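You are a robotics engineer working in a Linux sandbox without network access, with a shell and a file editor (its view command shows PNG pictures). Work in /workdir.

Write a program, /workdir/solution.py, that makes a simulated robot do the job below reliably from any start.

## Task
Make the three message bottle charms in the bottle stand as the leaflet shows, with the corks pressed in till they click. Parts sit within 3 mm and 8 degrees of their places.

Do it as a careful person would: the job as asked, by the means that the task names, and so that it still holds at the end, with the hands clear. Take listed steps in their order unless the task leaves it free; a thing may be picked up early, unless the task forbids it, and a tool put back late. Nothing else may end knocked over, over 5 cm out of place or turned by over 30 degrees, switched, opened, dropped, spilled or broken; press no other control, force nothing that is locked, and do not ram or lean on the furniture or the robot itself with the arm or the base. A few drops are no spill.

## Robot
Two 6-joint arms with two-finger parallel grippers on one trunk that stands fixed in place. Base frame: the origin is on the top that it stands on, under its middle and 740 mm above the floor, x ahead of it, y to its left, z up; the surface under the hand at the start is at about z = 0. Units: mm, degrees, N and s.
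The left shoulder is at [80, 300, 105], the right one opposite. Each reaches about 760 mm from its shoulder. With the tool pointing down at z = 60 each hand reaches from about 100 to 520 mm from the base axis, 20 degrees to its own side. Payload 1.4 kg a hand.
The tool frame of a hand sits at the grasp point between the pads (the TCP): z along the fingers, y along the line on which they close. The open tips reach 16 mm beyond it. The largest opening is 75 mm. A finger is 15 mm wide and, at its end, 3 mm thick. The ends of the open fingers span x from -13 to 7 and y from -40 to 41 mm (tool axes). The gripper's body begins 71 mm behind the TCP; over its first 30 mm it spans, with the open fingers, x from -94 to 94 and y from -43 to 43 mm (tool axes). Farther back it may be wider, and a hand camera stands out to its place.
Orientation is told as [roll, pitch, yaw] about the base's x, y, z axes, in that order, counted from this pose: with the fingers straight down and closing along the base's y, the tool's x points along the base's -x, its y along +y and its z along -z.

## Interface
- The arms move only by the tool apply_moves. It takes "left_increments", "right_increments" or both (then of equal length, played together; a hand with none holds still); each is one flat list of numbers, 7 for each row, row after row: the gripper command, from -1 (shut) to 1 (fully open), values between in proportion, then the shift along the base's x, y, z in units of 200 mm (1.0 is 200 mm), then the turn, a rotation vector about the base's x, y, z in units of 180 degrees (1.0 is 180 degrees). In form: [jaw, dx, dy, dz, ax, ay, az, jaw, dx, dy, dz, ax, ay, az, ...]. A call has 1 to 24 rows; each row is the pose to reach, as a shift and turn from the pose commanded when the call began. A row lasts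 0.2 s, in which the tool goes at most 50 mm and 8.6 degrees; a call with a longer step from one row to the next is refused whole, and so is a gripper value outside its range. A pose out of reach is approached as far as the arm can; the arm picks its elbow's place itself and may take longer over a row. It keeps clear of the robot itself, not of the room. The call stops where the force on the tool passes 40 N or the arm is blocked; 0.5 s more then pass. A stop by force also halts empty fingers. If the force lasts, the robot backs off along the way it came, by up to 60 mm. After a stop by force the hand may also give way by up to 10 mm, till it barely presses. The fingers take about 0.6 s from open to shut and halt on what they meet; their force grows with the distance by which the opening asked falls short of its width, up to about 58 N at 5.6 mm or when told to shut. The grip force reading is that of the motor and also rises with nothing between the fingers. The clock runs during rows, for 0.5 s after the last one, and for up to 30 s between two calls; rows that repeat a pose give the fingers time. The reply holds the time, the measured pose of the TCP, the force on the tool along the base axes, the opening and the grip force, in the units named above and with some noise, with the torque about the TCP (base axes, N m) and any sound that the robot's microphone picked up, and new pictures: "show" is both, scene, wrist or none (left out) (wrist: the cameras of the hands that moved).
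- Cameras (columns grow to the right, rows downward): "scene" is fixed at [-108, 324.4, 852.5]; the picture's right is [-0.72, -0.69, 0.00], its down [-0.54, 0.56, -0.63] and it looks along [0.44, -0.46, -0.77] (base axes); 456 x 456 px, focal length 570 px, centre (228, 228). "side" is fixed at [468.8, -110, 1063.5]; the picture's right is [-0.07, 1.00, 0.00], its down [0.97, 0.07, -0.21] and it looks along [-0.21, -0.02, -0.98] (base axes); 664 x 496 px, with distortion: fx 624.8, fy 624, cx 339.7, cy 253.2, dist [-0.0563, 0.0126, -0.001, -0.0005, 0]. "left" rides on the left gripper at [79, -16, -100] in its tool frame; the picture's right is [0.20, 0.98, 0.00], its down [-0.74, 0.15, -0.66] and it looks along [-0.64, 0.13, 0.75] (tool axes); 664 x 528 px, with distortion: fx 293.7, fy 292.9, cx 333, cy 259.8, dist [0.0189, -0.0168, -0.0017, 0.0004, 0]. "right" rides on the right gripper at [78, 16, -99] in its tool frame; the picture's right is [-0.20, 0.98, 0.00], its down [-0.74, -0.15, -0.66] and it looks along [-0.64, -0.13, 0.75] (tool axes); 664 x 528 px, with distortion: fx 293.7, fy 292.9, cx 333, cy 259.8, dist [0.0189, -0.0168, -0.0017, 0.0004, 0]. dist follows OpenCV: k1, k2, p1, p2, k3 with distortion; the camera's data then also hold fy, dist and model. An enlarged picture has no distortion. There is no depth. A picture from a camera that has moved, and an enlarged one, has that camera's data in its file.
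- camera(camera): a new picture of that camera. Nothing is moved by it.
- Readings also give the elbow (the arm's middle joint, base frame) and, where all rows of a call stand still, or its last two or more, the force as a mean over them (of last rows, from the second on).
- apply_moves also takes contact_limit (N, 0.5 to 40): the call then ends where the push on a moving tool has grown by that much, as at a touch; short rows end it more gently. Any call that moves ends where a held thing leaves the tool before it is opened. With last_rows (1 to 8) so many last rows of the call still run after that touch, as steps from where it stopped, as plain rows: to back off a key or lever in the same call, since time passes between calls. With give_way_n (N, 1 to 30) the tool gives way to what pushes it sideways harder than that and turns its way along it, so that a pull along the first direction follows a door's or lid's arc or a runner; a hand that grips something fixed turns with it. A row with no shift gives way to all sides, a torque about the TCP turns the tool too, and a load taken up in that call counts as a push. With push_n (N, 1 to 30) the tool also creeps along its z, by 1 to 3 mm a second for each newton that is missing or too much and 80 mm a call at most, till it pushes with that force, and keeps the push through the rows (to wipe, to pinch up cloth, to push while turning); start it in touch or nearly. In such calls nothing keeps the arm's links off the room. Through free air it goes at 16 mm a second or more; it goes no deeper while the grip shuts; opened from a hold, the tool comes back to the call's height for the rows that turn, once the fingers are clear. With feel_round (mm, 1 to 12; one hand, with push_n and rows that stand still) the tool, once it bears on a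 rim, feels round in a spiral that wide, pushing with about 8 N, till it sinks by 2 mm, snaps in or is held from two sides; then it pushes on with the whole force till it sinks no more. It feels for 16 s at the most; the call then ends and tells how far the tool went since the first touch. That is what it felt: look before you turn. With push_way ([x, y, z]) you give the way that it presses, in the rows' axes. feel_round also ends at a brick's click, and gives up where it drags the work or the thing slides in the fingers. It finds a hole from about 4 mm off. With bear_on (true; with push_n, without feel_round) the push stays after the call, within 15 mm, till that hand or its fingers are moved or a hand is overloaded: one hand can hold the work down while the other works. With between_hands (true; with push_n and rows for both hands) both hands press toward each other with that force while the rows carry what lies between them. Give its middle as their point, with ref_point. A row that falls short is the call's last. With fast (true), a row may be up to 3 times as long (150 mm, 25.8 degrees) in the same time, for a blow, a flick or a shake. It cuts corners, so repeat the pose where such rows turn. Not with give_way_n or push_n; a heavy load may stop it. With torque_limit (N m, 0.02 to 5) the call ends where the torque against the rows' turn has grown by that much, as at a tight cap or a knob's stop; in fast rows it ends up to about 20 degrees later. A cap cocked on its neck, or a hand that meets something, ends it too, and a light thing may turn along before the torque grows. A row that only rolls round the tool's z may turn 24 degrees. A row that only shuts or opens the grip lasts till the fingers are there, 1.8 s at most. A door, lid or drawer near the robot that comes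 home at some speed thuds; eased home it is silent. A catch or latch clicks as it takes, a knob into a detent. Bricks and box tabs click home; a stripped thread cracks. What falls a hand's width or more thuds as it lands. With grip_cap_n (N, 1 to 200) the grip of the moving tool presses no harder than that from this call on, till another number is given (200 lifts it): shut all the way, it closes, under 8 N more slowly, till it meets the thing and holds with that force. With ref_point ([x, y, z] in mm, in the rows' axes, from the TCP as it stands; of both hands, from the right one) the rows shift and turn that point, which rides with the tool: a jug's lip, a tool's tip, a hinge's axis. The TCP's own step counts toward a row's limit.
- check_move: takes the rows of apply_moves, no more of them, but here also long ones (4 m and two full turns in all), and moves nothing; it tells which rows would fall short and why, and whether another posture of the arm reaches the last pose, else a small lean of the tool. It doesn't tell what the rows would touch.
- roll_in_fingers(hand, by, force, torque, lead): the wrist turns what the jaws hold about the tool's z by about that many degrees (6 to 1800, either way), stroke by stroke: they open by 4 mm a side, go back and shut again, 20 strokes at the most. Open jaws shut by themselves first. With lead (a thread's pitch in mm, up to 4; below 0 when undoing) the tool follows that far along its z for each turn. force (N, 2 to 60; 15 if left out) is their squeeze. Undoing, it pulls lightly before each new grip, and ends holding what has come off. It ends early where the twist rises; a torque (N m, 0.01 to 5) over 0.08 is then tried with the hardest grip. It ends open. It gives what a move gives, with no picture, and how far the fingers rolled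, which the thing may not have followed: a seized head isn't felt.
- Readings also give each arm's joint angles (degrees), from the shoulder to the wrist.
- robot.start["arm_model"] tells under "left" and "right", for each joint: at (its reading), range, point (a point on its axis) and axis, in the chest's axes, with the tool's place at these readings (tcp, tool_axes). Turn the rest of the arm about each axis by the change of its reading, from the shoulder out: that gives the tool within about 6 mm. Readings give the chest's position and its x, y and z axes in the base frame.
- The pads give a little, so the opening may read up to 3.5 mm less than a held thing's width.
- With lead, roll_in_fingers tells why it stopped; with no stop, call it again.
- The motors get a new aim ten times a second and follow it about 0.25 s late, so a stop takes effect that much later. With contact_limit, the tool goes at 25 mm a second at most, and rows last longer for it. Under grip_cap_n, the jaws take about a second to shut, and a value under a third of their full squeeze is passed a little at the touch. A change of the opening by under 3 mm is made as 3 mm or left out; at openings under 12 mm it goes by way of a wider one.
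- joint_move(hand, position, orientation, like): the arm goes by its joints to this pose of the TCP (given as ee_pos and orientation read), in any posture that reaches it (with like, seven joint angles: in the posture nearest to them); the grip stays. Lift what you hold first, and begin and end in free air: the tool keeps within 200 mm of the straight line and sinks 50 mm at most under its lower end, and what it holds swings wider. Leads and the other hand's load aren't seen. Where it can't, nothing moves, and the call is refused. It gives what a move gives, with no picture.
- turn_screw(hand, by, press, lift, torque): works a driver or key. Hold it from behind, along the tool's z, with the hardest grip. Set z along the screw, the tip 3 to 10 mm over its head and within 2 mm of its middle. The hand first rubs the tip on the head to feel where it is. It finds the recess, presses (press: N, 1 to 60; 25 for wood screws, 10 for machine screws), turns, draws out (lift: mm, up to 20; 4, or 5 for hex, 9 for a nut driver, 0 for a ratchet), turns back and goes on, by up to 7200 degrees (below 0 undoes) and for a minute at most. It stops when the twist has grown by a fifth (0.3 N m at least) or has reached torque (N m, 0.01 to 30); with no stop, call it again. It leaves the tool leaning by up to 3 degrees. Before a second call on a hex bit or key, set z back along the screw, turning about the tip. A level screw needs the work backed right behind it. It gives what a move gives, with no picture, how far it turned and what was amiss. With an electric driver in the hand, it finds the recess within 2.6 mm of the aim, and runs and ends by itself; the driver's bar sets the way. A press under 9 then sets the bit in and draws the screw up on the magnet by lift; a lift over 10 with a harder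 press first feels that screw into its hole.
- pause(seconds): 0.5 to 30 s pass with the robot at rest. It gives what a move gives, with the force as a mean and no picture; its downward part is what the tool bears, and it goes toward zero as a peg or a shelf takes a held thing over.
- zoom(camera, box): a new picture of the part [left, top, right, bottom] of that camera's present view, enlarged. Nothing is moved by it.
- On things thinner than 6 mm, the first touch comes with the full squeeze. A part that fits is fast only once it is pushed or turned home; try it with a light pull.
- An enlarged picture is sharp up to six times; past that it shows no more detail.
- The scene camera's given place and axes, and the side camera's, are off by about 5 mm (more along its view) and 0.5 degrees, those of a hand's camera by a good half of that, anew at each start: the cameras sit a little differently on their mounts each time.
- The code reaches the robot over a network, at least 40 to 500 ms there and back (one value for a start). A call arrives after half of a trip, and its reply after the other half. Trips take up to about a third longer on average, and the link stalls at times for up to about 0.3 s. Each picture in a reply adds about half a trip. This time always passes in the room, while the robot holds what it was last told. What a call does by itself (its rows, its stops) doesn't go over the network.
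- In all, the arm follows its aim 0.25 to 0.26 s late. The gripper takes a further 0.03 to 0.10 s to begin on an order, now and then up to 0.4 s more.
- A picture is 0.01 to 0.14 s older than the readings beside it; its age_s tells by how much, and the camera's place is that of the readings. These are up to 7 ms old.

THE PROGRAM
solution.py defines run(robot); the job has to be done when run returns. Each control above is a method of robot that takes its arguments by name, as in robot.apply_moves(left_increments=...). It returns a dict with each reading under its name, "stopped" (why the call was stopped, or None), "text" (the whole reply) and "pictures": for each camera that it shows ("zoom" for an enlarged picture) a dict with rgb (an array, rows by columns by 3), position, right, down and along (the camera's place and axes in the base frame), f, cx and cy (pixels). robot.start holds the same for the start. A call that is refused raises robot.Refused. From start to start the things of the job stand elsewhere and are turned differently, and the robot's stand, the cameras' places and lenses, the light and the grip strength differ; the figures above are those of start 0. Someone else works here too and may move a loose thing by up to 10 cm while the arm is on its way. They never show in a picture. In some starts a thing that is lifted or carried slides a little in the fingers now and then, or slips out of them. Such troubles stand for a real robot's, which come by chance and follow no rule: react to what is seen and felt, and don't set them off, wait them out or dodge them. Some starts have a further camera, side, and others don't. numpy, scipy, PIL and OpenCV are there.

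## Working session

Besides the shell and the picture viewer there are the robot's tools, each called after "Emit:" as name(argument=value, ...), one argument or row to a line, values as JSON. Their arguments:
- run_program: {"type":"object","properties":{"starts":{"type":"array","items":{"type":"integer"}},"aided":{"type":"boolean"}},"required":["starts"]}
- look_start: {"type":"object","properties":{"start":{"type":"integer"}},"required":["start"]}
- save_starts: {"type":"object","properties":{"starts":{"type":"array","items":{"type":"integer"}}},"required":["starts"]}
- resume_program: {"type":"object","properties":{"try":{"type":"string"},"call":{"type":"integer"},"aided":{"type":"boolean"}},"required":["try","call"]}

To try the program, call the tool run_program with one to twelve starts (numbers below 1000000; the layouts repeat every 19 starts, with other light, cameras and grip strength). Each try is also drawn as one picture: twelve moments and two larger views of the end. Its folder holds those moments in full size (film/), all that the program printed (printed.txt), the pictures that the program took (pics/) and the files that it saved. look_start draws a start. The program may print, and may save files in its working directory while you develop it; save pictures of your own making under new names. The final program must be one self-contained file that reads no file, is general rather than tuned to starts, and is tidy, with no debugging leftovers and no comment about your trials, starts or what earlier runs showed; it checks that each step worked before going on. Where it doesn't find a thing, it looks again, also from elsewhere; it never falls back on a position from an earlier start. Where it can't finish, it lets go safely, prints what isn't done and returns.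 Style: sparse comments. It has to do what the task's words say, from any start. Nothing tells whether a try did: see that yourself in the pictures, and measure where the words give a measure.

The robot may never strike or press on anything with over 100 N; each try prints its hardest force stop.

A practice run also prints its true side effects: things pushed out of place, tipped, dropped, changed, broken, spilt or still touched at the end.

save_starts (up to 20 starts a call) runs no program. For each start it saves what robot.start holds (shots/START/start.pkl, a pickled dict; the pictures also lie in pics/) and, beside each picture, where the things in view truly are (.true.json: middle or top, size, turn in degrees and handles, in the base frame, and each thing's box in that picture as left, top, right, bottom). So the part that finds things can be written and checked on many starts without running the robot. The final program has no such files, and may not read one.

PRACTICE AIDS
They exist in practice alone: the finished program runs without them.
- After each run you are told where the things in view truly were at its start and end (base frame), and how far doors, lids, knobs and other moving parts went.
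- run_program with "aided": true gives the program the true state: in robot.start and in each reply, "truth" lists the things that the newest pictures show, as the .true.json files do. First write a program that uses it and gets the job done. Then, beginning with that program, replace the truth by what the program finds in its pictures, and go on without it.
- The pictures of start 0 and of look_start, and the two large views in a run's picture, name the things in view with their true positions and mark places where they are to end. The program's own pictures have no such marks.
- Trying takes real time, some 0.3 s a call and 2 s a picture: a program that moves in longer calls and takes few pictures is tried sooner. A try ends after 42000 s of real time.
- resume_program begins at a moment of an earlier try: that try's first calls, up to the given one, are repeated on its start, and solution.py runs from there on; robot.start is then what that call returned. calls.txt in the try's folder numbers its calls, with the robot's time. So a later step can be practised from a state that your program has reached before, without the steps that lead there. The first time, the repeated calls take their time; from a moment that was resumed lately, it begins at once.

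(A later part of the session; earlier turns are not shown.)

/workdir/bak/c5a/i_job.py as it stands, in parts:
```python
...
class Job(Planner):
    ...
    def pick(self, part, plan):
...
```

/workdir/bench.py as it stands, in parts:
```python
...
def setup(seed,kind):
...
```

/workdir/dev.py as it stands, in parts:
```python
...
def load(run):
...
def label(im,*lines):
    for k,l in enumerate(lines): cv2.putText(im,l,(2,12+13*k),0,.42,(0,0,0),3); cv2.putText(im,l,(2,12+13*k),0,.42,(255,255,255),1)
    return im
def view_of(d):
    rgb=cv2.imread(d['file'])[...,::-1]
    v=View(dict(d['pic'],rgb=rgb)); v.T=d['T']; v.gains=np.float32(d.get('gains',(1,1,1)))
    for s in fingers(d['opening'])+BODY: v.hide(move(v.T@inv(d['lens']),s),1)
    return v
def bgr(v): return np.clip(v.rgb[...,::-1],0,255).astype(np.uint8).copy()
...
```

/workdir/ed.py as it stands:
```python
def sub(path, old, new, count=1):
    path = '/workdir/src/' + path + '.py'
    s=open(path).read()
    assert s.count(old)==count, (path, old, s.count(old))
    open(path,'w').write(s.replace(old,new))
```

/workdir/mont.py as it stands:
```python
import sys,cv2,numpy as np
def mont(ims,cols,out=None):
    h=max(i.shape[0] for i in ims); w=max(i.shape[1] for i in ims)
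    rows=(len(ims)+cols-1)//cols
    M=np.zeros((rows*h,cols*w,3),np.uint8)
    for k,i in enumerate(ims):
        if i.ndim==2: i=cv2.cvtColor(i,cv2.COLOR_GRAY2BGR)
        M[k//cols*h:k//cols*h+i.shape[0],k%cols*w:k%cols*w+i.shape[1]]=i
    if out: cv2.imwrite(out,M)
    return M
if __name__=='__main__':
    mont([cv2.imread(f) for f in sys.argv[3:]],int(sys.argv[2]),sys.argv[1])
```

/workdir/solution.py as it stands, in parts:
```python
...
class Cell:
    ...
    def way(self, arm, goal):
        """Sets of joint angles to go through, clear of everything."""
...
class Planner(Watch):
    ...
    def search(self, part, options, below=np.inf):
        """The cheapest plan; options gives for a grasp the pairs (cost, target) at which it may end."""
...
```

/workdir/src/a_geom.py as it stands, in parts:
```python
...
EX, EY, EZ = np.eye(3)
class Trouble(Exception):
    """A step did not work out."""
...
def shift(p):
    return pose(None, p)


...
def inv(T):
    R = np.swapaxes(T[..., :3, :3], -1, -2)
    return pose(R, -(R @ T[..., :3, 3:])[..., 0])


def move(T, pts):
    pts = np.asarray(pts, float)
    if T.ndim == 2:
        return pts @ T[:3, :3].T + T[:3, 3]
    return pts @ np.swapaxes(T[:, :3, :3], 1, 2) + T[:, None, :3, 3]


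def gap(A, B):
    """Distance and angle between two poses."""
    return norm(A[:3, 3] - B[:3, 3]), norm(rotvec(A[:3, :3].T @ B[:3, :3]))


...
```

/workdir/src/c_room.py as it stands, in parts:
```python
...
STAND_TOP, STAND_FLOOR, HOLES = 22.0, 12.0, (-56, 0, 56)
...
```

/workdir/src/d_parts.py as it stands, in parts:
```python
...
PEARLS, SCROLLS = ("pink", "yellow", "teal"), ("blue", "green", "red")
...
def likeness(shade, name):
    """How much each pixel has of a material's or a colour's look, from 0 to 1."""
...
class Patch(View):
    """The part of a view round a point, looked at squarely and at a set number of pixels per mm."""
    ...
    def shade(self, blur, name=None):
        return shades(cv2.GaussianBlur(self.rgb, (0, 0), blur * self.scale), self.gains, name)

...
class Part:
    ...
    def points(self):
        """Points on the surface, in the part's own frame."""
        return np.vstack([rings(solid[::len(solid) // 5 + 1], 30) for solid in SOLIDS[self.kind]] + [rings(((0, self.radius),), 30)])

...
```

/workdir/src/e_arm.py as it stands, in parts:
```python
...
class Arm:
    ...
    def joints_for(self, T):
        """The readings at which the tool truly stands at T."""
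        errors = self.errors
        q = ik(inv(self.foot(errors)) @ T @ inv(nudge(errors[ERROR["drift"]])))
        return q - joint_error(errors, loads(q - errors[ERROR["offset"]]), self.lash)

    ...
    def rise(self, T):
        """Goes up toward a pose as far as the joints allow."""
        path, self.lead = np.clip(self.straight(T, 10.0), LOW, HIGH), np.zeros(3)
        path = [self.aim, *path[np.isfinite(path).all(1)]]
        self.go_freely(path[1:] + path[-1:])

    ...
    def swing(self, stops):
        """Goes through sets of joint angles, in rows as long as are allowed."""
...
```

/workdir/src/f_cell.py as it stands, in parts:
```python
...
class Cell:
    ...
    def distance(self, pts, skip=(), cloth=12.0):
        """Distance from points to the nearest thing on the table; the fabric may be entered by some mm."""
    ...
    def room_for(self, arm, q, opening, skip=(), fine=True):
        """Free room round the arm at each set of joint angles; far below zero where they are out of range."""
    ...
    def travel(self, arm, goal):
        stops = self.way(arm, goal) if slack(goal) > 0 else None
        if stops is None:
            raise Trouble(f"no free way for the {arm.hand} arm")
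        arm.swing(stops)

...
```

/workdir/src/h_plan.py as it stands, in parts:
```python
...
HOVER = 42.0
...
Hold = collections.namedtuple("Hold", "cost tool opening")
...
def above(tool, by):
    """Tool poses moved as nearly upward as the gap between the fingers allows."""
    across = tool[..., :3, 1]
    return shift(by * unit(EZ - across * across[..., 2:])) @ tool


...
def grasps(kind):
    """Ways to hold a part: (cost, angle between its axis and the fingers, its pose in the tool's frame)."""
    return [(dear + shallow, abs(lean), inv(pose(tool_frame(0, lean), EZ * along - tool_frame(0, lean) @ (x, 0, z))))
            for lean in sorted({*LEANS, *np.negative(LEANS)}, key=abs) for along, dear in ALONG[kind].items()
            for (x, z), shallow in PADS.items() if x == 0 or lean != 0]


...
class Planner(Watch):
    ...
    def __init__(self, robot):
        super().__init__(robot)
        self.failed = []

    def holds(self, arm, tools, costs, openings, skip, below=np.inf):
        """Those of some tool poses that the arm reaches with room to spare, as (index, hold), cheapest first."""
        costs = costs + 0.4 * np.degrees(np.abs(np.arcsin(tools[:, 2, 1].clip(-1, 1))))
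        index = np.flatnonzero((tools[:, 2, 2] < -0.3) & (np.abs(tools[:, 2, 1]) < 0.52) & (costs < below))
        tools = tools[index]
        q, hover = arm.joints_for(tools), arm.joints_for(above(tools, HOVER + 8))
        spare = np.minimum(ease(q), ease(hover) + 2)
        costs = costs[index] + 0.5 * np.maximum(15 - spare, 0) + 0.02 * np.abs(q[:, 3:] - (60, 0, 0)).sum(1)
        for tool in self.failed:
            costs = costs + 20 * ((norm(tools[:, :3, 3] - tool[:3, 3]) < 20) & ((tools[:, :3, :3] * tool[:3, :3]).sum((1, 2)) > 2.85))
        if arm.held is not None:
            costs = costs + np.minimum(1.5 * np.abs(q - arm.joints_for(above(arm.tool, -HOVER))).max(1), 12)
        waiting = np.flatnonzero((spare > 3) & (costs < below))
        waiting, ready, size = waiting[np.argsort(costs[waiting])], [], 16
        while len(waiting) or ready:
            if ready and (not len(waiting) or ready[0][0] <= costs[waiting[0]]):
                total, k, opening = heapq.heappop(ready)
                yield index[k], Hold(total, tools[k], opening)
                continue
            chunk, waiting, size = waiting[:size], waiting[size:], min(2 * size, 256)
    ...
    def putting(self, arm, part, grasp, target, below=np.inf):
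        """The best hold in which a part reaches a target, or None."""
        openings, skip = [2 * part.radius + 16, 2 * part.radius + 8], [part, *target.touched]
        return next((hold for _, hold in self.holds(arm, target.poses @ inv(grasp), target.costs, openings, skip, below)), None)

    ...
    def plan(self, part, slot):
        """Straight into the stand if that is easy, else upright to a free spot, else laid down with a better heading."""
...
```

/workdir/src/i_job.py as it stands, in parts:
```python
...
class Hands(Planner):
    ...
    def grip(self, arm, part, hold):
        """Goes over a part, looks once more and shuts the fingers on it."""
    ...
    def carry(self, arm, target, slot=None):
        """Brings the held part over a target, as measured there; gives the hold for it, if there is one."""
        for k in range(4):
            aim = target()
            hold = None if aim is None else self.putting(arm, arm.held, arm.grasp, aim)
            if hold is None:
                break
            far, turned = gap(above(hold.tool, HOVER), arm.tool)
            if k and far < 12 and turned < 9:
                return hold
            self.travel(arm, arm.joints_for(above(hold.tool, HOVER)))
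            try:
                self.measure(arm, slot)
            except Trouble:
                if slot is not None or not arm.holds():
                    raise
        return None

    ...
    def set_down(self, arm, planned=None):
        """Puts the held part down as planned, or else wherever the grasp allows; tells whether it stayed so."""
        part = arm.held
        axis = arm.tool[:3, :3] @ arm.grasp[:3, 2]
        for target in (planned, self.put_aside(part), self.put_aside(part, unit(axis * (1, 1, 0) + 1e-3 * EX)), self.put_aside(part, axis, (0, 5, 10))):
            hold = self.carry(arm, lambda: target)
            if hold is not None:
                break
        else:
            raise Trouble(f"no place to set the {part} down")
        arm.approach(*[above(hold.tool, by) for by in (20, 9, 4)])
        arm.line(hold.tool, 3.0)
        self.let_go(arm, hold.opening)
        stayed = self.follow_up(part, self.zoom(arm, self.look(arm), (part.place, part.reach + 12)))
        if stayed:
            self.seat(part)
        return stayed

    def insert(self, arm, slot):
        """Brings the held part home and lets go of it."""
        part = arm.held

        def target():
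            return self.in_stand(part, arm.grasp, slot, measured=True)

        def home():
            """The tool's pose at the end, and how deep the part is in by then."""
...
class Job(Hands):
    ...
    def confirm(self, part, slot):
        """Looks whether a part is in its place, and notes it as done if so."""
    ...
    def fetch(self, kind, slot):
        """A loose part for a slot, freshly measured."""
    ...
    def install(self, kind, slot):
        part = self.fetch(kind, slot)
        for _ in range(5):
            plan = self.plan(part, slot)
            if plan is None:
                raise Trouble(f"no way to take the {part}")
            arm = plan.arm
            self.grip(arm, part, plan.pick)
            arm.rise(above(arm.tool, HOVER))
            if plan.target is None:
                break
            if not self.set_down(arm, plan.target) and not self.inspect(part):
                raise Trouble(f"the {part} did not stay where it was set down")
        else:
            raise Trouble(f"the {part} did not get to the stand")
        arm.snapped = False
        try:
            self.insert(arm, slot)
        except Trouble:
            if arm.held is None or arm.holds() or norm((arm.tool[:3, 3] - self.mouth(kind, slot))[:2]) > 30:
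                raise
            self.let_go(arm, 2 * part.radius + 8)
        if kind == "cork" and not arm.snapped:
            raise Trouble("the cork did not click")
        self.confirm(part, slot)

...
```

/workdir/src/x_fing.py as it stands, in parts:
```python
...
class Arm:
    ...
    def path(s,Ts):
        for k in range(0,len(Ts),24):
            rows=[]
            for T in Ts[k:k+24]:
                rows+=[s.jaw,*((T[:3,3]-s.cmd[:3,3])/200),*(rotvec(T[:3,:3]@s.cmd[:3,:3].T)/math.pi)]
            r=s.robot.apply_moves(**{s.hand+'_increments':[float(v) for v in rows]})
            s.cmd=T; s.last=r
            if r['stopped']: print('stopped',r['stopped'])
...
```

```bash
cd /workdir; cat src/d_parts.py
```

```text
# ---------------------------------------------------------------- parts

# Colours as (log red/green, log green/blue), with the felt taken as neutral.
CHROMA = {"pink": (0.46, -0.11), "yellow": (0.18, 0.95), "teal": (-0.8, 0.01), "blue": (-0.37, -0.5),
          "green": (-0.52, 0.58), "red": (1.08, 0.12), "purple": (0.4, -0.6)}
PEARLS, SCROLLS = ("pink", "yellow", "teal"), ("blue", "green", "red")
WOOD = np.array([0.175, 0.32])

# Convex solids of revolution as (z, radius) pairs; z points to the end that belongs on top.
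TUBE, BORE, COLLAR = ((-29, 8.3), (-27.5, 9.75), (24, 9.75)), ((-26, 7.5), (24, 7.5)), ((24, 10), (29, 10))
HEAD, SHANK = ((-6, 9.75), (5, 9.75), (6, 8.8)), ((-14, 6.2), (-12, 7.25), (-6, 7.25))
EYELET, EYELET_Z, EYELET_RADIUS = ((6, 1.5), (8, 3.6), (11, 3.6), (13.2, 1.5)), 9.5, 3.0
ROLL, BAND = ((-15, 5.5), (-14.5, 6), (14.5, 6), (15, 5.5)), ((-7, 6.15), (7, 6.15))
BALL = tuple((6.5 * math.sin(a), 6.5 * math.cos(a)) for a in np.linspace(-1.5, 1.5, 17))
SOLIDS = {"bottle": [TUBE, COLLAR], "cork": [HEAD, SHANK, EYELET], "scroll": [ROLL], "pearl": [BALL]}

# Edges to look for: (sort, solid or circle, solids that hide it, spacing, weights of own colour, of light, of any contrast).
EDGES = {
    "bottle": [("outline", BORE, [COLLAR], 3.0, (1.2, 0, 0.15)), ("outline", TUBE, [COLLAR], 4.0, (0.4, 0, 0.8)),
               ("outline", COLLAR, [BORE], 1.5, (0, 0, 1.0)), ("band", (24, 10, -1), [], 1.5, (-0.5, 0, 0.8)),
               ("face", (29, 10.05, 1), [], 1.5, (0, 2.0, 0.3)), ("face", (29, 8.5, 1), [], 1.5, (0, -2.0, 0.3))],
    "cork": [("outline", HEAD, [SHANK], 1.2, (1.2, 0, 0.25)), ("outline", SHANK, [HEAD], 1.2, (1.2, 0, 0.25))],
    "scroll": [("sides", BAND, [], 1.0, (1.5, 0, 0)), ("band", (-7, 6.15, -1), [], 1.0, (1.5, 0, 0)),
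               ("band", (7, 6.15, 1), [], 1.0, (1.5, 0, 0)), ("outline", ROLL, [BAND], 1.5, (0, 0, 0.8))],
    "pearl": [("outline", BALL, [], 1.0, (1.2, 0, 0.2))],
}
# By how many mm the edges seem to lie outside the true ones, and how much that varies.
BLOOM = {"bottle": (0.05, 0.03), "cork": (0.06, 0.03), "scroll": (0.0, 0.03), "pearl": (-0.1, 0.2)}


def ramp(x, zero, one):
    return np.clip((x - zero) / (one - zero), 0, 1)


def shades(rgb, gains, name):
    """Light, colour along the line from felt to wood, and colour across it, of which glare leaves only strong colours."""
    r, g, b = np.moveaxis(np.log(np.maximum(rgb * gains, 0) + 4), -1, 0)
    across = (r - g - (g - b) * WOOD[0] / WOOD[1]) * (1 if name in CHROMA else ramp(rgb.max(-1), 253, 243))
    return np.stack([b, g - b, across], axis=-1).astype(np.float32)


def likeness(shade, name):
    """How much each pixel has of a material's or a colour's look, from 0 to 1."""
    along, across = shade[..., 1], shade[..., 2]
    if name == "cork":
        return ramp(across + 0.12 * np.minimum(along, 0.45), 0.055, 0.11) * ramp(along, 0.1, 0.35) * ramp(across, 0.25, 0.17)
    if name == "bottle":
        return ramp(across, 0.02, -0.07) * ramp(across, -0.2, -0.13) + ramp(across, 0.45, 0.25) * ramp(across, 0.1, 0.17)
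    if name == "brass":
        return ramp(across, -0.02, -0.12) * ramp(along, 0.35, 0.55)
    seen = np.stack([across + along * WOOD[0] / WOOD[1], along], axis=-1)
    want = np.array(CHROMA[name])
    share = seen @ want / (want @ want)
    astray = norm(seen - share[..., None] * want) / norm(want)
    return (ramp(share, *((0.42, 0.75) if name == "yellow" else (0.2, 0.65))) * ramp(astray, 0.45, 0.25)
            * ramp(share, 2.0, 1.6) * (ramp(across, -0.08, -0.18) if name == "yellow" else 1))


class Patch(View):
    """The part of a view round a point, looked at squarely and at a set number of pixels per mm."""

    def __init__(self, view, point, half, scale):
        away = norm(point - view.eye)
        n = int(half * scale)
        R = Rotation.align_vectors([point - view.eye], [view.T[:3, 2]])[0].as_matrix() @ view.T[:3, :3]
        self.T, self.scale, self.f = pose(R, view.eye), scale, away * scale
        self.c, self.size = np.array([n, n], float), np.array([2 * n + 1] * 2)
        self.grain = away / view.f
        H = np.array([[view.f, 0, view.c[0]], [0, view.f, view.c[1]], [0, 0, 1]]) @ view.T[:3, :3].T @ R
        H = H @ np.array([[1, 0, -n], [0, 1, -n], [0, 0, self.f]])
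        shrink = 0.4 / (self.grain * scale)
        rgb = cv2.GaussianBlur(view.rgb, (0, 0), shrink) if shrink > 0.6 else view.rgb
        flags = dict(dsize=tuple(self.size.tolist()), flags=cv2.INTER_LINEAR | cv2.WARP_INVERSE_MAP)
        self.rgb = cv2.warpPerspective(rgb, H, borderMode=cv2.BORDER_REPLICATE, **flags)
        self.free = cv2.warpPerspective(view.free, H, **flags)
        self.gains = view.gains

    def shade(self, blur, name=None):
        return shades(cv2.GaussianBlur(self.rgb, (0, 0), blur * self.scale), self.gains, name)

    def layers(self, name, blur):
        shade = self.shade(blur, name)
        return np.dstack([shade, shade[..., 2] / -0.05 if name == "bottle" else likeness(shade, name)]).astype(np.float32)


@functools.lru_cache(None)
def rings(solid, step=7.5):
    return np.vstack([bearing(np.arange(0, 360, step)) * r + EZ * z for z, r in solid])


def silhouette(view, T, solid):
    """The corners of a solid's outline, in its own frame and in the picture."""
    own = rings(solid)
    uv = view.pixels(move(T, own))
    order = cv2.convexHull(uv.astype(np.float32), returnPoints=False)[:, 0]
    return own[order], uv[order]


def region(patch, T, solids, grow=0.0):
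    """Mask of some solids, grown by some mm."""
    mask = np.zeros(patch.size[::-1], np.uint8)
    for solid in solids:
        cv2.fillConvexPoly(mask, np.round(silhouette(patch, T, solid)[1] * 16).astype(np.int32), 1, cv2.LINE_8, 4)
    n = 2 * int(abs(grow) * patch.scale + 0.5) + 1
    return (cv2.dilate if grow > 0 else cv2.erode)(mask, cv2.getStructuringElement(cv2.MORPH_ELLIPSE, (n, n))) > 0


def edge_points(patch, T, sort, shape, spacing):
    """Points on one edge in the part's frame and in the picture, with their outward normals there."""
    if sort in ("outline", "sides"):
        own, uv = (np.vstack([a, a[:1]]) for a in silhouette(patch, T, shape))
        run = np.r_[0, np.cumsum(norm(np.diff(uv, axis=0)))]
        at = np.linspace(0, run[-1], int(run[-1] / patch.scale / spacing), endpoint=False) + 0.01
        k = np.searchsorted(run, at) - 1
        if sort == "sides":
            at, k = (a[own[k, 2] != own[k + 1, 2]] for a in (at, k))
        t = ((at - run[k]) / (run[k + 1] - run[k]))[:, None]
        n = unit(uv[k + 1] - uv[k])[:, ::-1] * (1, -1)
        return own[k] * (1 - t) + own[k + 1] * t, uv[k] * (1 - t) + uv[k + 1] * t, n
    z, r, up = shape
    out = bearing(np.arange(0, 360, math.degrees(spacing / r)))
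    sight = unit(move(inv(T), patch.eye) - out * r - EZ * z)
    out = out[(sight * out).sum(1) > 0.15 if sort == "band" else sight[:, 2] * up > 0.25]
    own, away = out * r + EZ * z, out if sort == "face" else EZ * up
    return (own, *image_normals(patch, move(T, own), np.cross(EZ, out) @ T[:3, :3].T, away @ T[:3, :3].T))


def part_edges(patch, T, kind, shaded=False):
    """All edges of a kind of part: own points, pixels, normals and weights."""
    rows = []
    for sort, shape, covers, spacing, weights in EDGES[kind]:
        own, uv, n = edge_points(patch, T, sort, shape, spacing)
        if shaded:
            weights = (0, 0, 1.0) if weights[1] else (0.4, 0, 1.0) if kind == "pearl" else weights
        keep = np.ones(len(uv), bool)
        for cover in covers:
            corners = silhouette(patch, T, cover)[1]
            sides = unit(np.roll(corners, -1, axis=0) - corners)[:, ::-1] * (1, -1)
            keep &= (uv @ sides.T - (corners * sides).sum(1)).max(1) > 0.3 * patch.scale
        rows.append(np.hstack([own, uv, n, np.broadcast_to(weights, own.shape)])[keep])
    return np.split(np.vstack(rows), [3, 5, 7], axis=1)


def edge_strength(layers, uv, n, weights, width):
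    """How well the picture steps as expected at uv, which may have a further axis of places to try."""
    step = sample(layers, uv - n[:, None] * width) - sample(layers, uv + n[:, None] * width)
    contrast = np.sqrt((step[..., 0] / 0.3) ** 2 + (step[..., 1] / 0.13) ** 2 + (step[..., 2] / 0.12) ** 2)
    own, light, any_ = weights.T[..., None]
    return own * np.tanh(step[..., 3] / 1.5) * 1.6 + light * step[..., 0] + any_ * 1.5 * np.tanh(contrast / 1.5)


def along_axis(axis, like=np.eye(3)):
    """The frame like a given one whose z is the axis."""
    return Rotation.align_vectors([axis], [like[:, 2]])[0].as_matrix() @ like


def spread(mm, degrees):
    return np.diag(np.square(np.r_[np.broadcast_to(mm, 3), np.broadcast_to(degrees, 3)]).astype(float))


def shifted(T, six):
    return pose(rot(six[3:]) @ T[:3, :3], T[:3, 3] + six[:3])


class Part:
    """A loose part with its pose T, and that pose's covariance P."""

    def __init__(self, kind, colour, T, P=None):
        self.kind, self.colour, self.T = kind, colour, T
        self.P = spread(2, 5) if P is None else P
        self.score, self.home, self.view, self.shaded = 0.0, None, None, False
        self.sure, self.tries = False, 0

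    def __str__(self):
        return f"{self.colour} {self.kind}" if self.colour else self.kind

    @property
    def place(self):
        return self.T[:3, 3]

    @property
    def axis(self):
        return self.T[:3, 2]

    @property
    def radius(self):
        return max(r for _, r in SOLIDS[self.kind][0])

    @property
    def reach(self):
        return max(math.hypot(*pair) for solid in SOLIDS[self.kind] for pair in solid)

    @property
    def look(self):
        return self.colour or self.kind

    def points(self):
        """Points on the surface, in the part's own frame."""
        return np.vstack([rings(solid[::len(solid) // 5 + 1], 30) for solid in SOLIDS[self.kind]] + [rings(((0, self.radius),), 30)])

    def depth(self, axis):
        """How far the part reaches below its middle with its axis so."""
        return max(r * norm(axis[:2]) - z * axis[2] for solid in SOLIDS[self.kind] for z, r in solid)

    def distance(self, pts):
        own = move(inv(self.T), pts)
        if self.kind == "pearl":
            return norm(own) - self.radius
        d = np.array([[norm(own[..., :2]) - max(r for _, r in solid), np.maximum(solid[0][0] - own[..., 2], own[..., 2] - solid[-1][0])]
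                      for solid in SOLIDS[self.kind]])
        return (np.hypot(*np.maximum(d, 0).swapaxes(0, 1)) + np.minimum(d.max(1), 0)).min(0)

    def slide(self, view, poses, reach):
        """Slides the part's edges over a view, for each of some poses; gives the best scores and places."""
        middle = np.mean([T[:3, 3] for T in poses], axis=0)
        patch = Patch(view, middle, self.reach + reach + max(norm(T[:3, 3] - middle) for T in poses) + 8, 2.5)
        layers, scores, places = patch.layers(self.look, 0.6), [], []
        offsets = grid(*[np.arange(-int(reach), int(reach) + 0.5)] * 2)
        offsets = offsets[norm(offsets) <= reach + 0.5]
        for T in poses:
            _, uv, n, weights = part_edges(patch, T, self.kind, self.shaded)
            keep = slice(None, None, len(uv) // 80 + 1)
            tried = uv[keep, None] + offsets * patch.scale
            seen = patch.sees(tried)
            score = (np.tanh(edge_strength(layers, tried, n[keep], weights[keep], patch.scale)) * seen).sum(0)
            score = score / (0.7 * seen.sum(0) + 0.3 * len(seen) + 1e-6)
            scores.append(score.max())
            places.append(T[:3, 3] + patch.T[:3, :2] @ offsets[score.argmax()] * norm(T[:3, 3] - view.eye) / norm(middle - view.eye))
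        return np.array(scores), np.array(places)

    def agreement(self, view, T):
        return self.slide(view, [T], 1)[0][0]

    def fit(self, view, prior, P, start=None):
        """Fits the edges closely; gives the share that matched, the pose and its covariance."""
        start = prior if start is None else start
        patch = Patch(view, start[:3, 3], self.reach + 9, 7.0)
        x = np.r_[start[:3, 3] - prior[:3, 3], rotvec(start[:3, :3] @ prior[:3, :3].T), 0.0]
        bloom, doubt = BLOOM[self.kind]
        information = np.linalg.inv(np.block([[P, np.zeros((6, 1))], [np.zeros((1, 6)), (doubt + 0.6 * patch.grain) ** 2]]))
        finest, share, H = max(0.28, 1.3 * patch.grain), 0.0, information
        for reach, width in ((1.8, max(0.6, finest)), (1.0, max(0.45, finest)), (0.6, finest)):
            layers = patch.layers(self.look, 0.55 * width)
            steps = np.linspace(-1, 1, 15) * (reach + width / 2)
            for _ in range(3):
                T = shifted(prior, x[:6])
                own, uv, n, weights = part_edges(patch, T, self.kind, self.shaded)
                line = uv[:, None] + n[:, None] * steps[:, None] * patch.scale
                seen = patch.sees(line).all(1)
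                if seen.sum() < 12:
                    return 0.0, prior, P
                strength = sum(edge_strength(layers, line + d * n[:, None, ::-1] * (1, -1), n, weights, width * patch.scale)
                               for d in (-2.5, 0, 2.5)) / 3
                r, height = peak(strength * (1 - 0.3 * (steps / steps[-1]) ** 2), steps)
                r, trust = r - x[6] - bloom, ramp(height, 0.15, 0.6) * seen
                J = slope(lambda d: (patch.pixels(move(shifted(T, d), own)) * n).sum(1) / patch.scale, np.zeros(6))[1]
                J = np.column_stack([J, np.ones(len(J))])
                w = trust / (1 + (r / (0.3 * reach)) ** 2) / (0.2 + patch.grain) ** 2
                H = J.T @ (J * w[:, None]) + information
                x = x + np.linalg.solve(H, J.T @ (w * r) - information @ x)
                if not norm(prior[:3, 3] + x[:3] - start[:3, 3]) < 30:
                    return 0.0, prior, P
                share = (trust * (np.abs(r) < 0.2 + 0.6 * patch.grain)).sum() / (0.8 * seen.sum() + 0.2 * len(seen))
        return share, shifted(prior, x[:6]), np.linalg.inv(H)[:6, :6]

    def colouring(self, view, T):
        """How much of the part's face has its colour, and how mottled it is."""
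        patch = Patch(view, T[:3, 3], self.reach + 4, 3.0)
        near_end = ((7, 6), (15, 6)) if (view.eye - T[:3, 3]) @ T[:3, 2] > 0 else ((-15, 6), (-7, 6))
        shown, hiding = {"bottle": ([BORE], [COLLAR]), "cork": ([HEAD, SHANK], []),
                         "scroll": ([BAND], [near_end]), "pearl": ([BALL], [])}[self.kind]
        inside = region(patch, T, shown, -1.5 if self.kind == "cork" else -0.8) & ~region(patch, T, hiding, 0.5) & (patch.free > 0)
        if inside.sum() < 40:
            return 0.0, 0.0
        mottle = np.abs(patch.shade(0.4)[..., 0] - patch.shade(1.2)[..., 0])
        return likeness(patch.shade(0.5, self.look), self.look)[inside].mean(), np.median(mottle[inside])

    def marks(self, view, T):
        """From -1 to 1: whether a cork's eyelet or a bottle's collar shows where it should, and a pearl has no hole."""
        patch = Patch(view, T[:3, 3], self.reach + 5, 4.0)
        eye = move(inv(T), view.eye)
        if self.kind == "bottle":
            side, shade = 10 * bearing(heading(eye) + np.arange(-60, 61, 8.0)), patch.shade(0.3)
            uv = [patch.pixels(move(T, np.vstack([side + EZ * (z + d) for d in (-1.3, 0, 1.3)]))) for z in (26.5, 20)]
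            if min(patch.sees(a).mean() for a in uv) < 0.3:
                return 0.0
            if unit(eye)[2] > 0.8:
                return 1.0
            collar, glass = (np.median(sample(shade, a)[patch.sees(a)], axis=0) for a in uv)
            return ramp(collar[0] - glass[0], -0.1, 0.25) + ramp(abs(collar[1] - 0.13), 0.15, 0.06) - 1
        if self.kind == "pearl":
            light = cv2.GaussianBlur(patch.rgb.max(-1), (0, 0), 2)[region(patch, T, [BALL], -1.8) & (patch.free > 0)]
            return ramp(np.percentile(light, 5) / np.percentile(light, 70), 0.35, 0.65) - 1 if len(light) else 0.0
        if self.kind == "scroll":
            return 0.0
        brass = patch.layers("brass", 0.2)[..., 3] * patch.free
        due = region(patch, T, [EYELET], 0.7) & (patch.free > 0)
        if eye[2] < 0:
            due &= ~region(patch, T, [HEAD], -0.7)
        found, astray, area = (a.sum() / patch.scale ** 2 for a in (brass[due], brass[~due], due))
        return (min(found, 6) - min(astray, 6) - np.clip(0.25 * (area - 22) - found, 0, 6)) / 6

    def axes(self, across=None):
        """Directions that the axis may have, within a plane if its normal is given."""
        if self.kind == "pearl":
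            return EZ[None]
        level, step = (4, 7) if self.kind == "bottle" else (10, 25)
        rows = [EZ[None], -EZ[None], bearing(np.arange(0, 360, level))]
        for rise in np.radians(np.arange(step, 80, step)):
            ring = bearing(np.linspace(0, 360, int(360 / step * math.cos(rise)), endpoint=False)) * math.cos(rise)
            rows += [ring + EZ * math.sin(rise), ring - EZ * math.sin(rise)]
        axes = np.vstack(rows)
        keep = axes[:, 2] >= (0 if self.kind == "scroll" else -1)
        if across is not None:
            keep[2:] &= np.abs(axes[2:] @ unit(across)) < 0.14
        return axes[keep]

    def refit(self, view, T, P, start):
        """Like fit, but with a quality from 0 to 1 that also counts the part's marks."""
        share, T, P = self.fit(view, T, P, start)
        return (share + self.agreement(view, T)) / 2 + 0.1 * self.marks(view, T), T, P

    def locate(self, view, poses, reach, prior, earlier=None):
        """The best of some poses in a view, with the depth from an earlier one; gives (quality, pose, covariance)."""
        scores, places = self.slide(view, poses, reach)
        tilts = np.array([abs(T[2, 2]) for T in poses])
        tried, best = [], (-9.0, 0.0, poses[0], prior)
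        for k in np.argsort(0.03 * ((tilts > 0.01) & (tilts < 0.99)) - scores):
            if len(tried) < 5 and all(angle(poses[k][:3, 2], other) > 22 for other in tried) and scores[k] > 0.5 * scores.max():
                tried.append(poses[k][:3, 2])
                start = pose(poses[k][:3, :3], places[k])
                quality, T, P = self.refit(view, start, prior, start)
                second = 0.0
                if earlier is not None:
                    loose = P + spread(1.0, 0.5)
                    second, there, tight = self.refit(earlier, T, loose, pose(T[:3, :3], self.slide(earlier, [T], 7)[1][0]))
                    gain = P @ np.linalg.inv(loose)
                    both = shifted(T, gain @ np.r_[there[:3, 3] - T[:3, 3], rotvec(there[:3, :3] @ T[:3, :3].T)])
                    if second > 0.35 and self.agreement(view, both) > self.agreement(view, T) - 0.1:
                        T, P = both, P + gain @ (tight - loose) @ gain.T
                total = max(quality, 0.3) + max(second, 0.3) - 0.04 * (0.1 < abs(T[2, 2]) < 0.99)
                if total > best[0]:
                    best = (total, quality, T, P)
        return best[1:]

    def plausible(self, view, T, quality):
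        colour, mottle = self.colouring(view, T)
        if self.kind == "bottle":
            return quality > 0.6 or (quality > 0.38 and colour > 0.45)
        if self.kind == "cork":
            return quality > 0.45 and colour > 0.45 and mottle > 0.022
        return quality > (0.55 if self.kind == "pearl" else 0.45) and colour > 0.45 and self.marks(view, T) > -0.55

    def shows_inside(self, view):
        return True

    def eyelet(self, view):
        """A cork's pose with x in the plane of its eyelet, and how clearly that shows."""
        patch = Patch(view, move(self.T, EZ * EYELET_Z), 7, 10.0)
        brass = patch.layers("brass", 0.12)[..., 3]
        around, yaws, scores = np.radians(np.arange(0, 360, 10))[:, None], np.arange(0, 180, 1.5), []
        for yaw in yaws:
            loop = move(self.T, EZ * EYELET_Z + EYELET_RADIUS * (np.cos(around) * bearing(yaw) + np.sin(around) * EZ))
            drawn = np.zeros(patch.size, np.float32)
            cv2.polylines(drawn, [np.round(patch.pixels(loop) * 16).astype(np.int32)], True, 1.0, 13, cv2.LINE_8, 4)
            scores.append(2 * cv2.matchTemplate(brass, drawn[15:-15, 15:-15], cv2.TM_CCORR).max() / (drawn.sum() + brass.sum()))
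        scores = np.array(scores)
        weight = np.maximum(scores - (0.85 * scores.max() + 0.15 * scores.min()), 0)
        return self.T @ pose(turn(EZ, heading(weight @ bearing(2 * yaws)) / 2)), scores.max()


# ---------------------------------------------------------------- spotting parts

def summits(image, least, apart):
    """Row and column of the local maxima, highest first."""
    top = np.argwhere((image >= cv2.dilate(image, np.ones((apart, apart)))) & (image > least))
    kept = []
    for at in top[np.argsort(-image[tuple(top.T)])][:200]:
        if all(norm(at - other) > apart * 0.7 for other in kept):
            kept.append(at)
    return kept[:12]


def cloth_mask(view):
    """Where the floral fabric is in a wide picture."""
    pink = (likeness(shades(view.rgb, view.gains, "pink"), "pink") > 0.5).astype(np.uint8) * view.free
    count, labels, stats, centres = cv2.connectedComponentsWithStats(pink)
    per_pixel = (view.eye[2] / view.f) ** 2
    mask = np.isin(labels, [k for k in range(1, count) if stats[k, 4] * per_pixel > 700]).astype(np.uint8)
    return cv2.morphologyEx(mask, cv2.MORPH_CLOSE, cv2.getStructuringElement(cv2.MORPH_ELLIPSE, (13, 13)))


class Cloth:
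    """The space that the fabric may fill: what no picture has shown to be free of it."""
    LOW, STEP, SIZE = np.array([100.0, -750.0, 3.0]), 6.0, (100, 210, 13)

    def __init__(self):
        self.cells = self.LOW + self.STEP * grid(*map(np.arange, self.SIZE))
        self.pro, self.con, self.field = np.zeros(len(self.cells)), np.zeros(len(self.cells)), None

    def carve(self, view):
        uv = view.pixels(self.cells)
        k = np.flatnonzero(view.sees(uv) & (unit(self.cells - view.eye)[:, 2] < -0.45))
        j, i = np.round(uv[k]).astype(int).T
        inside = cv2.dilate(cloth_mask(view), np.ones((3, 3)))[i, j]
        self.pro[k] += inside
        self.con[k] += 1 - inside
        self.field = None

    def distance(self, pts):
        if self.field is None:
            filled = np.cumprod((self.pro > 4 * self.con).reshape(self.SIZE), axis=2) > 0
            self.field = np.full(self.SIZE, 99.0)
            if filled.any():
                self.field = self.STEP * (ndimage.distance_transform_edt(~filled) - ndimage.distance_transform_edt(filled))
                self.field -= np.sign(self.field) * self.STEP / 2
        at = (pts - self.LOW) / self.STEP
        above = np.maximum(at[:, 2] - self.SIZE[2] + 1, 0) * self.STEP
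        return ndimage.map_coordinates(self.field, at.T, order=1, mode="nearest") + above


def bars(glass, cloth):
    """For each pixel of a picture from above, how well a lying bottle fits there, and its direction."""
    span, size = np.arange(-36, 37.0, 2), glass.shape[::-1]
    around, yaws, scores = np.dstack([*np.meshgrid(span, span), np.zeros((37, 37))]), np.arange(0, 180, 7.5), []
    glass, maybe = (cv2.resize(image.astype(np.float32), None, fx=0.5, fy=0.5, interpolation=cv2.INTER_AREA)
                    for image in (glass, glass + 0.25 * cloth))
    for yaw in yaws:
        x, y, _ = np.abs(np.moveaxis(around @ turn(EZ, yaw), -1, 0))
        bar, beside = (x < 25) & (y < 7), (x < 36) & (y < 15) & ((x > 28) | (y > 10))
        scores.append(cv2.filter2D(maybe, -1, np.float32(bar / bar.sum())) - cv2.filter2D(glass, -1, np.float32(beside / beside.sum())))
    return cv2.resize(np.max(scores, axis=0), size), cv2.resize(yaws[np.argmax(scores, axis=0)], size, interpolation=cv2.INTER_NEAREST)


def spot(view, looks, middle, half):
    """Places round a point of a wide picture that may show a part: (strength, look, point, direction of its length)."""
    low = np.maximum(middle[:2] - half, (90, -860))
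    high = np.maximum(np.minimum(middle[:2] + half, (720, 420)), low + 80)
    rgb, valid, pts = view.from_above(low, high, 1.0, 15.0)
    valid &= (norm(pts - view.eye) < 540) & (unit(pts - view.eye)[..., 2] < -0.52)
    shade = {bright: shades(rgb, view.gains, name) for bright, name in ((True, "pink"), (False, None))}
    cloth = sample(cv2.dilate(cloth_mask(view), np.ones((5, 5))), view.pixels(pts)) > 0
    found = []
    for look in looks:
        own = (likeness(shade[look in CHROMA], look) * (valid & ~cloth)).astype(np.float32)
        if look == "bottle":
            best, yaws = bars(own, cloth)
            found += [(best[i, j], look, pts[i, j], bearing(yaws[i, j])) for i, j in summits(best * valid, 0.3, 17)]
        else:
            blob = cv2.GaussianBlur(own, (0, 0), 3.5) - 0.5 * cv2.GaussianBlur(own, (0, 0), 12)
            found += [(blob[i, j], look, pts[i, j], None) for i, j in summits(blob, 0.45 if look == "cork" else 0.22, 17)]
    if "bottle" in looks:
        rgb, valid, pts = view.from_above(low, high, 1.0, 62.0)
        light = np.log(rgb[..., 2] + 4)

        def at(offset):
            return cv2.warpAffine(light, np.c_[np.eye(2), -offset[:2]], light.shape[::-1], borderMode=cv2.BORDER_REPLICATE)

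        ring = sum(np.clip(at(9.3 * d) - np.maximum(at(6.3 * d), at(12.3 * d)), -0.1, 0.2) for d in bearing(np.arange(0, 360, 22.5))) / 3.2
        ring *= valid & (norm(pts - view.eye) < 500) & (unit(pts - view.eye)[..., 2] < -0.6)
        found += [(ring[i, j] + 0.2, "bottle", pts[i, j], EZ) for i, j in summits(ring, 0.35, 17)]
    return sorted(found, key=lambda item: -item[0])
```

```bash
cd /workdir; python3 - <<'EOF'
from ed import sub
sub('h_plan','costs = costs + np.minimum(1.5 * np.abs(q - arm.joints_for','costs = costs + np.fmin(1.5 * np.abs(q - arm.joints_for')
sub('i_job','''        for k in range(4):
            aim = target()
            hold = None if aim is None else self.putting(arm, arm.held, arm.grasp, aim)
            if hold is None:
                break
            far, turned = gap(above(hold.tool, HOVER), arm.tool)
            if k and far < 12 and turned < 9:
                return hold
            self.travel(arm, arm.joints_for(above(hold.tool, HOVER)))
            try:
''','''        moved = False
        for _ in range(6):
            aim = target()
            hold = None if aim is None else self.putting(arm, arm.held, arm.grasp, aim)
            if hold is None:
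                break
            far, turned = gap(above(hold.tool, HOVER), arm.tool)
            if moved and far < 12 and turned < 9:
                return hold
            stops = self.way(arm, arm.joints_for(above(hold.tool, HOVER)))
            if stops is None:
                self.failed.append(hold.tool)
                continue
            arm.swing(stops)
            moved = True
            try:
''')
sub('i_job','''            raise Trouble(f"no place to set the {part} down")
''','''            hold = self.straight_down(arm)
''')
sub('i_job','''    def insert(self, arm, slot):''','''    def straight_down(self, arm):
        """The lowest hold right under the hand in which nothing is touched."""
        part, opening = arm.held, 2 * arm.held.radius + 8
        tools = shift(np.outer(np.arange(0, 400, 2.0), -EZ)) @ arm.tool
        room = np.minimum(self.room_for(arm, arm.joints_for(tools), opening, [part]),
                          self.distance(move(tools @ arm.grasp, part.points()), [part]).min(1))
        return Hold(0.0, tools[np.argmin(np.r_[room[1:] > 0.5, False])], opening)

    def insert(self, arm, slot):''')
sub('i_job','''            arm = plan.arm
            self.grip(arm, part, plan.pick)
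            arm.rise(above(arm.tool, HOVER))
''','''            arm = plan.arm
            self.failed.append(plan.pick.tool)
            self.grip(arm, part, plan.pick)
            arm.rise(above(arm.tool, HOVER))
''')
sub('h_plan','self.failed = []','self.tried = []')
sub('h_plan','for tool in self.failed:','for tool in self.tried:')
import re
s=open('src/i_job.py').read().replace('self.failed','self.tried'); open('src/i_job.py','w').write(s)
EOF
grep -h PEER runs/018_start*/log.txt | head -60; python3 bench.py 106 1 cork
```

```text
[130 253s] PEER 0 v70 slant 1 []
[168 304s] PEER 1 v82 slant 0 []
[200 357s] PEER 2 v93 slant 1 []
[563 861s] PEER 0 v310 slant 1 ['bottle']
[662 983s] PEER 1 v367 slant 1 ['bottle']
[718 1071s] PEER 0 v395 slant 0 ['bottle', 'pearl']
[750 1107s] PEER 1 v406 slant 1 ['bottle', 'pearl']
[73 149s] PEER 0 v37 slant 0 []
[106 187s] PEER 1 v47 slant 1 []
[152 249s] PEER 2 v62 slant 1 []
[194 314s] PEER 0 v78 slant 0 ['bottle']
[223 350s] PEER 1 v88 slant 0 ['bottle']
[279 420s] PEER 2 v108 slant 0 ['bottle']
[308 455s] PEER 0 v118 slant 0 ['bottle', 'pearl']
[341 497s] PEER 1 v128 slant 0 ['bottle', 'pearl']
[370 533s] PEER 2 v138 slant 1 ['bottle', 'pearl']
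[430 714s] PEER 1 v156 slant 0 ['bottle', 'pearl', 'scroll']
[87 166s] PEER 0 v45 slant 1 []
[117 204s] PEER 1 v56 slant 0 []
[149 250s] PEER 2 v67 slant 0 []
[186 297s] PEER 1 v81 slant 1 ['bottle']
[215 330s] PEER 2 v91 slant 0 ['bottle']
[244 367s] PEER 0 v101 slant 0 ['bottle']
[273 403s] PEER 0 v111 slant 1 ['bottle', 'pearl']
[303 438s] PEER 1 v122 slant 1 ['bottle', 'pearl']
[333 475s] PEER 2 v133 slant 1 ['bottle', 'pearl']
[399 578s] PEER 0 v155 slant 0 ['bottle', 'pearl', 'scroll']
[459 671s] PEER 1 v174 slant 0 ['bottle', 'pearl', 'scroll']
[549 817s] PEER 2 v207 slant 0 ['bottle', 'pearl', 'scroll']
[552 820s] PEER 0 v209 slant 0 ['bottle', 'cork', 'pearl', 'scroll']
[555 822s] PEER 1 v211 slant 1 ['bottle', 'cork', 'pearl', 'scroll']
[558 825s] PEER 2 v213 slant 0 ['bottle', 'cork', 'pearl', 'scroll']
[82 190s] PEER 0 v43 slant 0 []
[115 232s] PEER 1 v53 slant 0 []
[147 286s] PEER 2 v65 slant 0 []
[176 326s] PEER 0 v75 slant 0 ['bottle']
[208 369s] PEER 1 v85 slant 0 ['bottle']
[264 447s] PEER 2 v105 slant 0 ['bottle']
[295 489s] PEER 0 v115 slant 1 ['bottle', 'pearl']
[324 531s] PEER 1 v125 slant 0 ['bottle', 'pearl']
[353 568s] PEER 2 v135 slant 0 ['bottle', 'pearl']
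[434 720s] PEER 0 v161 slant 1 ['bottle', 'pearl', 'scroll']
[499 908s] PEER 2 v181 slant 0 ['bottle', 'pearl', 'scroll']
[522 1430s] PEER 0 v198 slant 1 ['bottle', 'cork', 'pearl', 'scroll']
[525 1433s] PEER 2 v200 slant 1 ['bottle', 'cork', 'pearl', 'scroll']
106 up NOPUT [191. -67.  10.] [0.72 0.7  0.  ] own [145. -98.  10.] 2s
{'up NOPUT': 1, 't': 1.665931224822998}
```

```bash
cd /workdir; python3 - <<'EOF'
from ed import sub
sub('i_job','''        part = self.fetch(kind, slot)
        for _ in range(5):''','''        part, failures = self.fetch(kind, slot), len(self.tried)
        for _ in range(5):''')
sub('i_job','''        self.confirm(part, slot)

''','''        self.confirm(part, slot)
        del self.tried[failures:]

''')
EOF
cat > peers.py <<'EOF'
from dev import *
import re
def peers(pattern):
    for run in sorted(glob.glob('runs/'+pattern)):
        if not os.path.exists(run+'/views.pkl'): continue
        V=load(os.path.basename(run))
        for l in open(run+'/log.txt'):
            m=re.search(r'PEER (\d) v(\d+) slant \d+ (.*)',l)
            if m and int(m[2])<len(V):
                d=V[int(m[2])]; yield os.path.basename(run),int(m[1]),eval(m[3]),d
if __name__=='__main__':
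    ims=[]
    for run,slot,have,d in peers(sys.argv[1]):
        if len(have)>2: continue
        v=view_of(d); mouth=move(d['places']['stand'],(HOLES[slot],0,70))
        p=Patch(v,mouth,14,5); im=bgr(p)[:140,:140].copy(); ims.append(label(im,'%s s%d n%d'%(run[9:],slot,len(have))))
    while len(ims)%9: ims.append(ims[0]*0)
    cv2.imwrite('v/a.png',np.vstack([np.hstack(ims[k:k+9]) for k in range(0,len(ims),9)]))
EOF
python3 peers.py '018*'; cat > t37.py <<'EOF'
from bench import *
cell,part=setup(106,'cork'); plan=cell.plan(part,1); arm=plan.arm
g=inv(plan.pick.tool)@part.T
print(plan.cost,g[:3,3],g[:3,2],cell.putting(arm,part,g,plan.target))
for k,(c,l,G) in enumerate(grasps('cork')):
    if np.allclose(G[:3,2:],g[:3,2:],atol=1e-3): print(k,c,l,G-g, cell.putting(arm,part,G,plan.target))
EOF
python3 t37.py
```

```text
72.4128773126005 [ 3.  0. 13.] [ 0.69  0.   -0.72] None
98 10 44 [[-1.16 -0.57  0.   -0.  ]
 [-0.79  1.61 -0.   -0.  ]
 [-1.12 -0.55 -0.    0.  ]
 [ 0.    0.    0.    0.  ]] Hold(cost=np.float64(12.701645034197153), tool=array([[  0.51,   0.71,   0.49, 239.  ],
       [  0.51,  -0.71,   0.49,  38.15],
       [  0.69,   0.  ,  -0.72,  39.27],
       [  0.  ,   0.  ,   0.  ,   1.  ]]), opening=35.5)
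```

View /workdir/v/a.png

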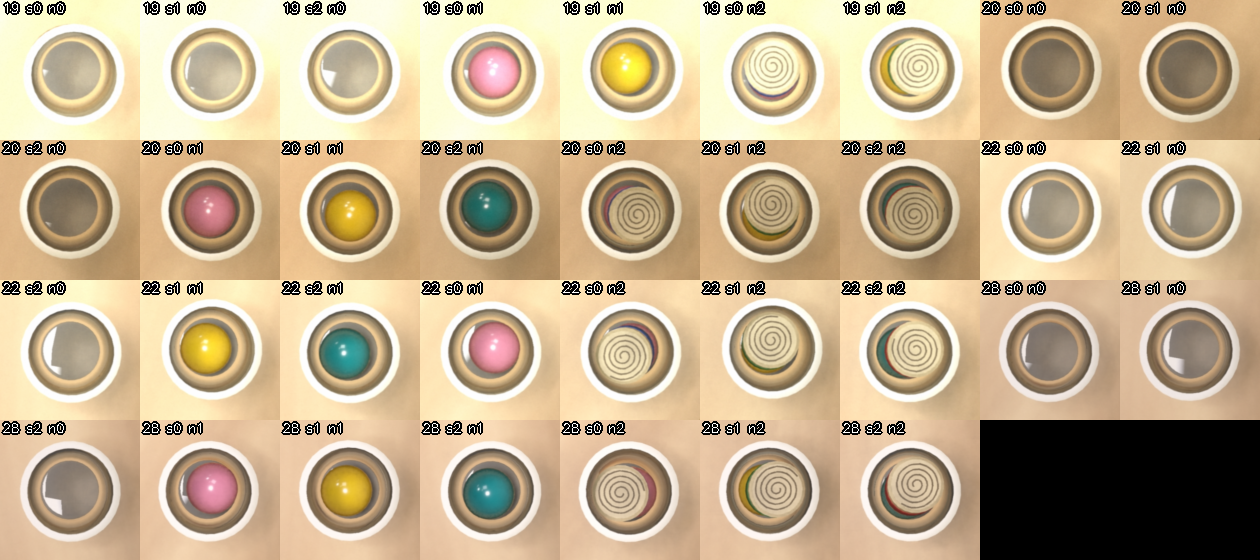

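```bash
cd /workdir; cat > t38.py <<'EOF'
from peers import *
rows=collections.defaultdict(list)
for run,slot,have,d in peers(sys.argv[1]):
    if len(have)>2: continue
    v=view_of(d); P=d['places']['stand']
    p=Patch(v,move(P,(HOLES[slot],0,22)),3.5,8.0); c=PEARLS[slot]
    a=likeness(p.shade(0.3,c),c).mean()
    p=Patch(v,move(P,(HOLES[slot],0,43)),3.0,8.0)
    b=np.median(np.abs(p.shade(0.12)[...,0]-p.shade(0.6)[...,0]))
    rows[len(have)].append((a,b*10))
for k,r in rows.items(): r=np.array(r); print(k,'colour',np.sort(r[:,0])[[0,1,2,-3,-2,-1]],'mottle',np.sort(r[:,1])[[0,1,2,-3,-2,-1]])
EOF
python3 t38.py '018*'
```

```text
0 colour [0. 0. 0. 0. 0. 0.] mottle [0.04 0.04 0.04 0.06 0.06 0.07]
1 colour [0.87 0.92 0.94 0.96 0.98 0.99] mottle [0.1  0.13 0.13 0.44 0.5  0.86]
2 colour [0. 0. 0. 0. 0. 0.] mottle [0.88 0.96 0.97 1.07 1.08 1.13]
```

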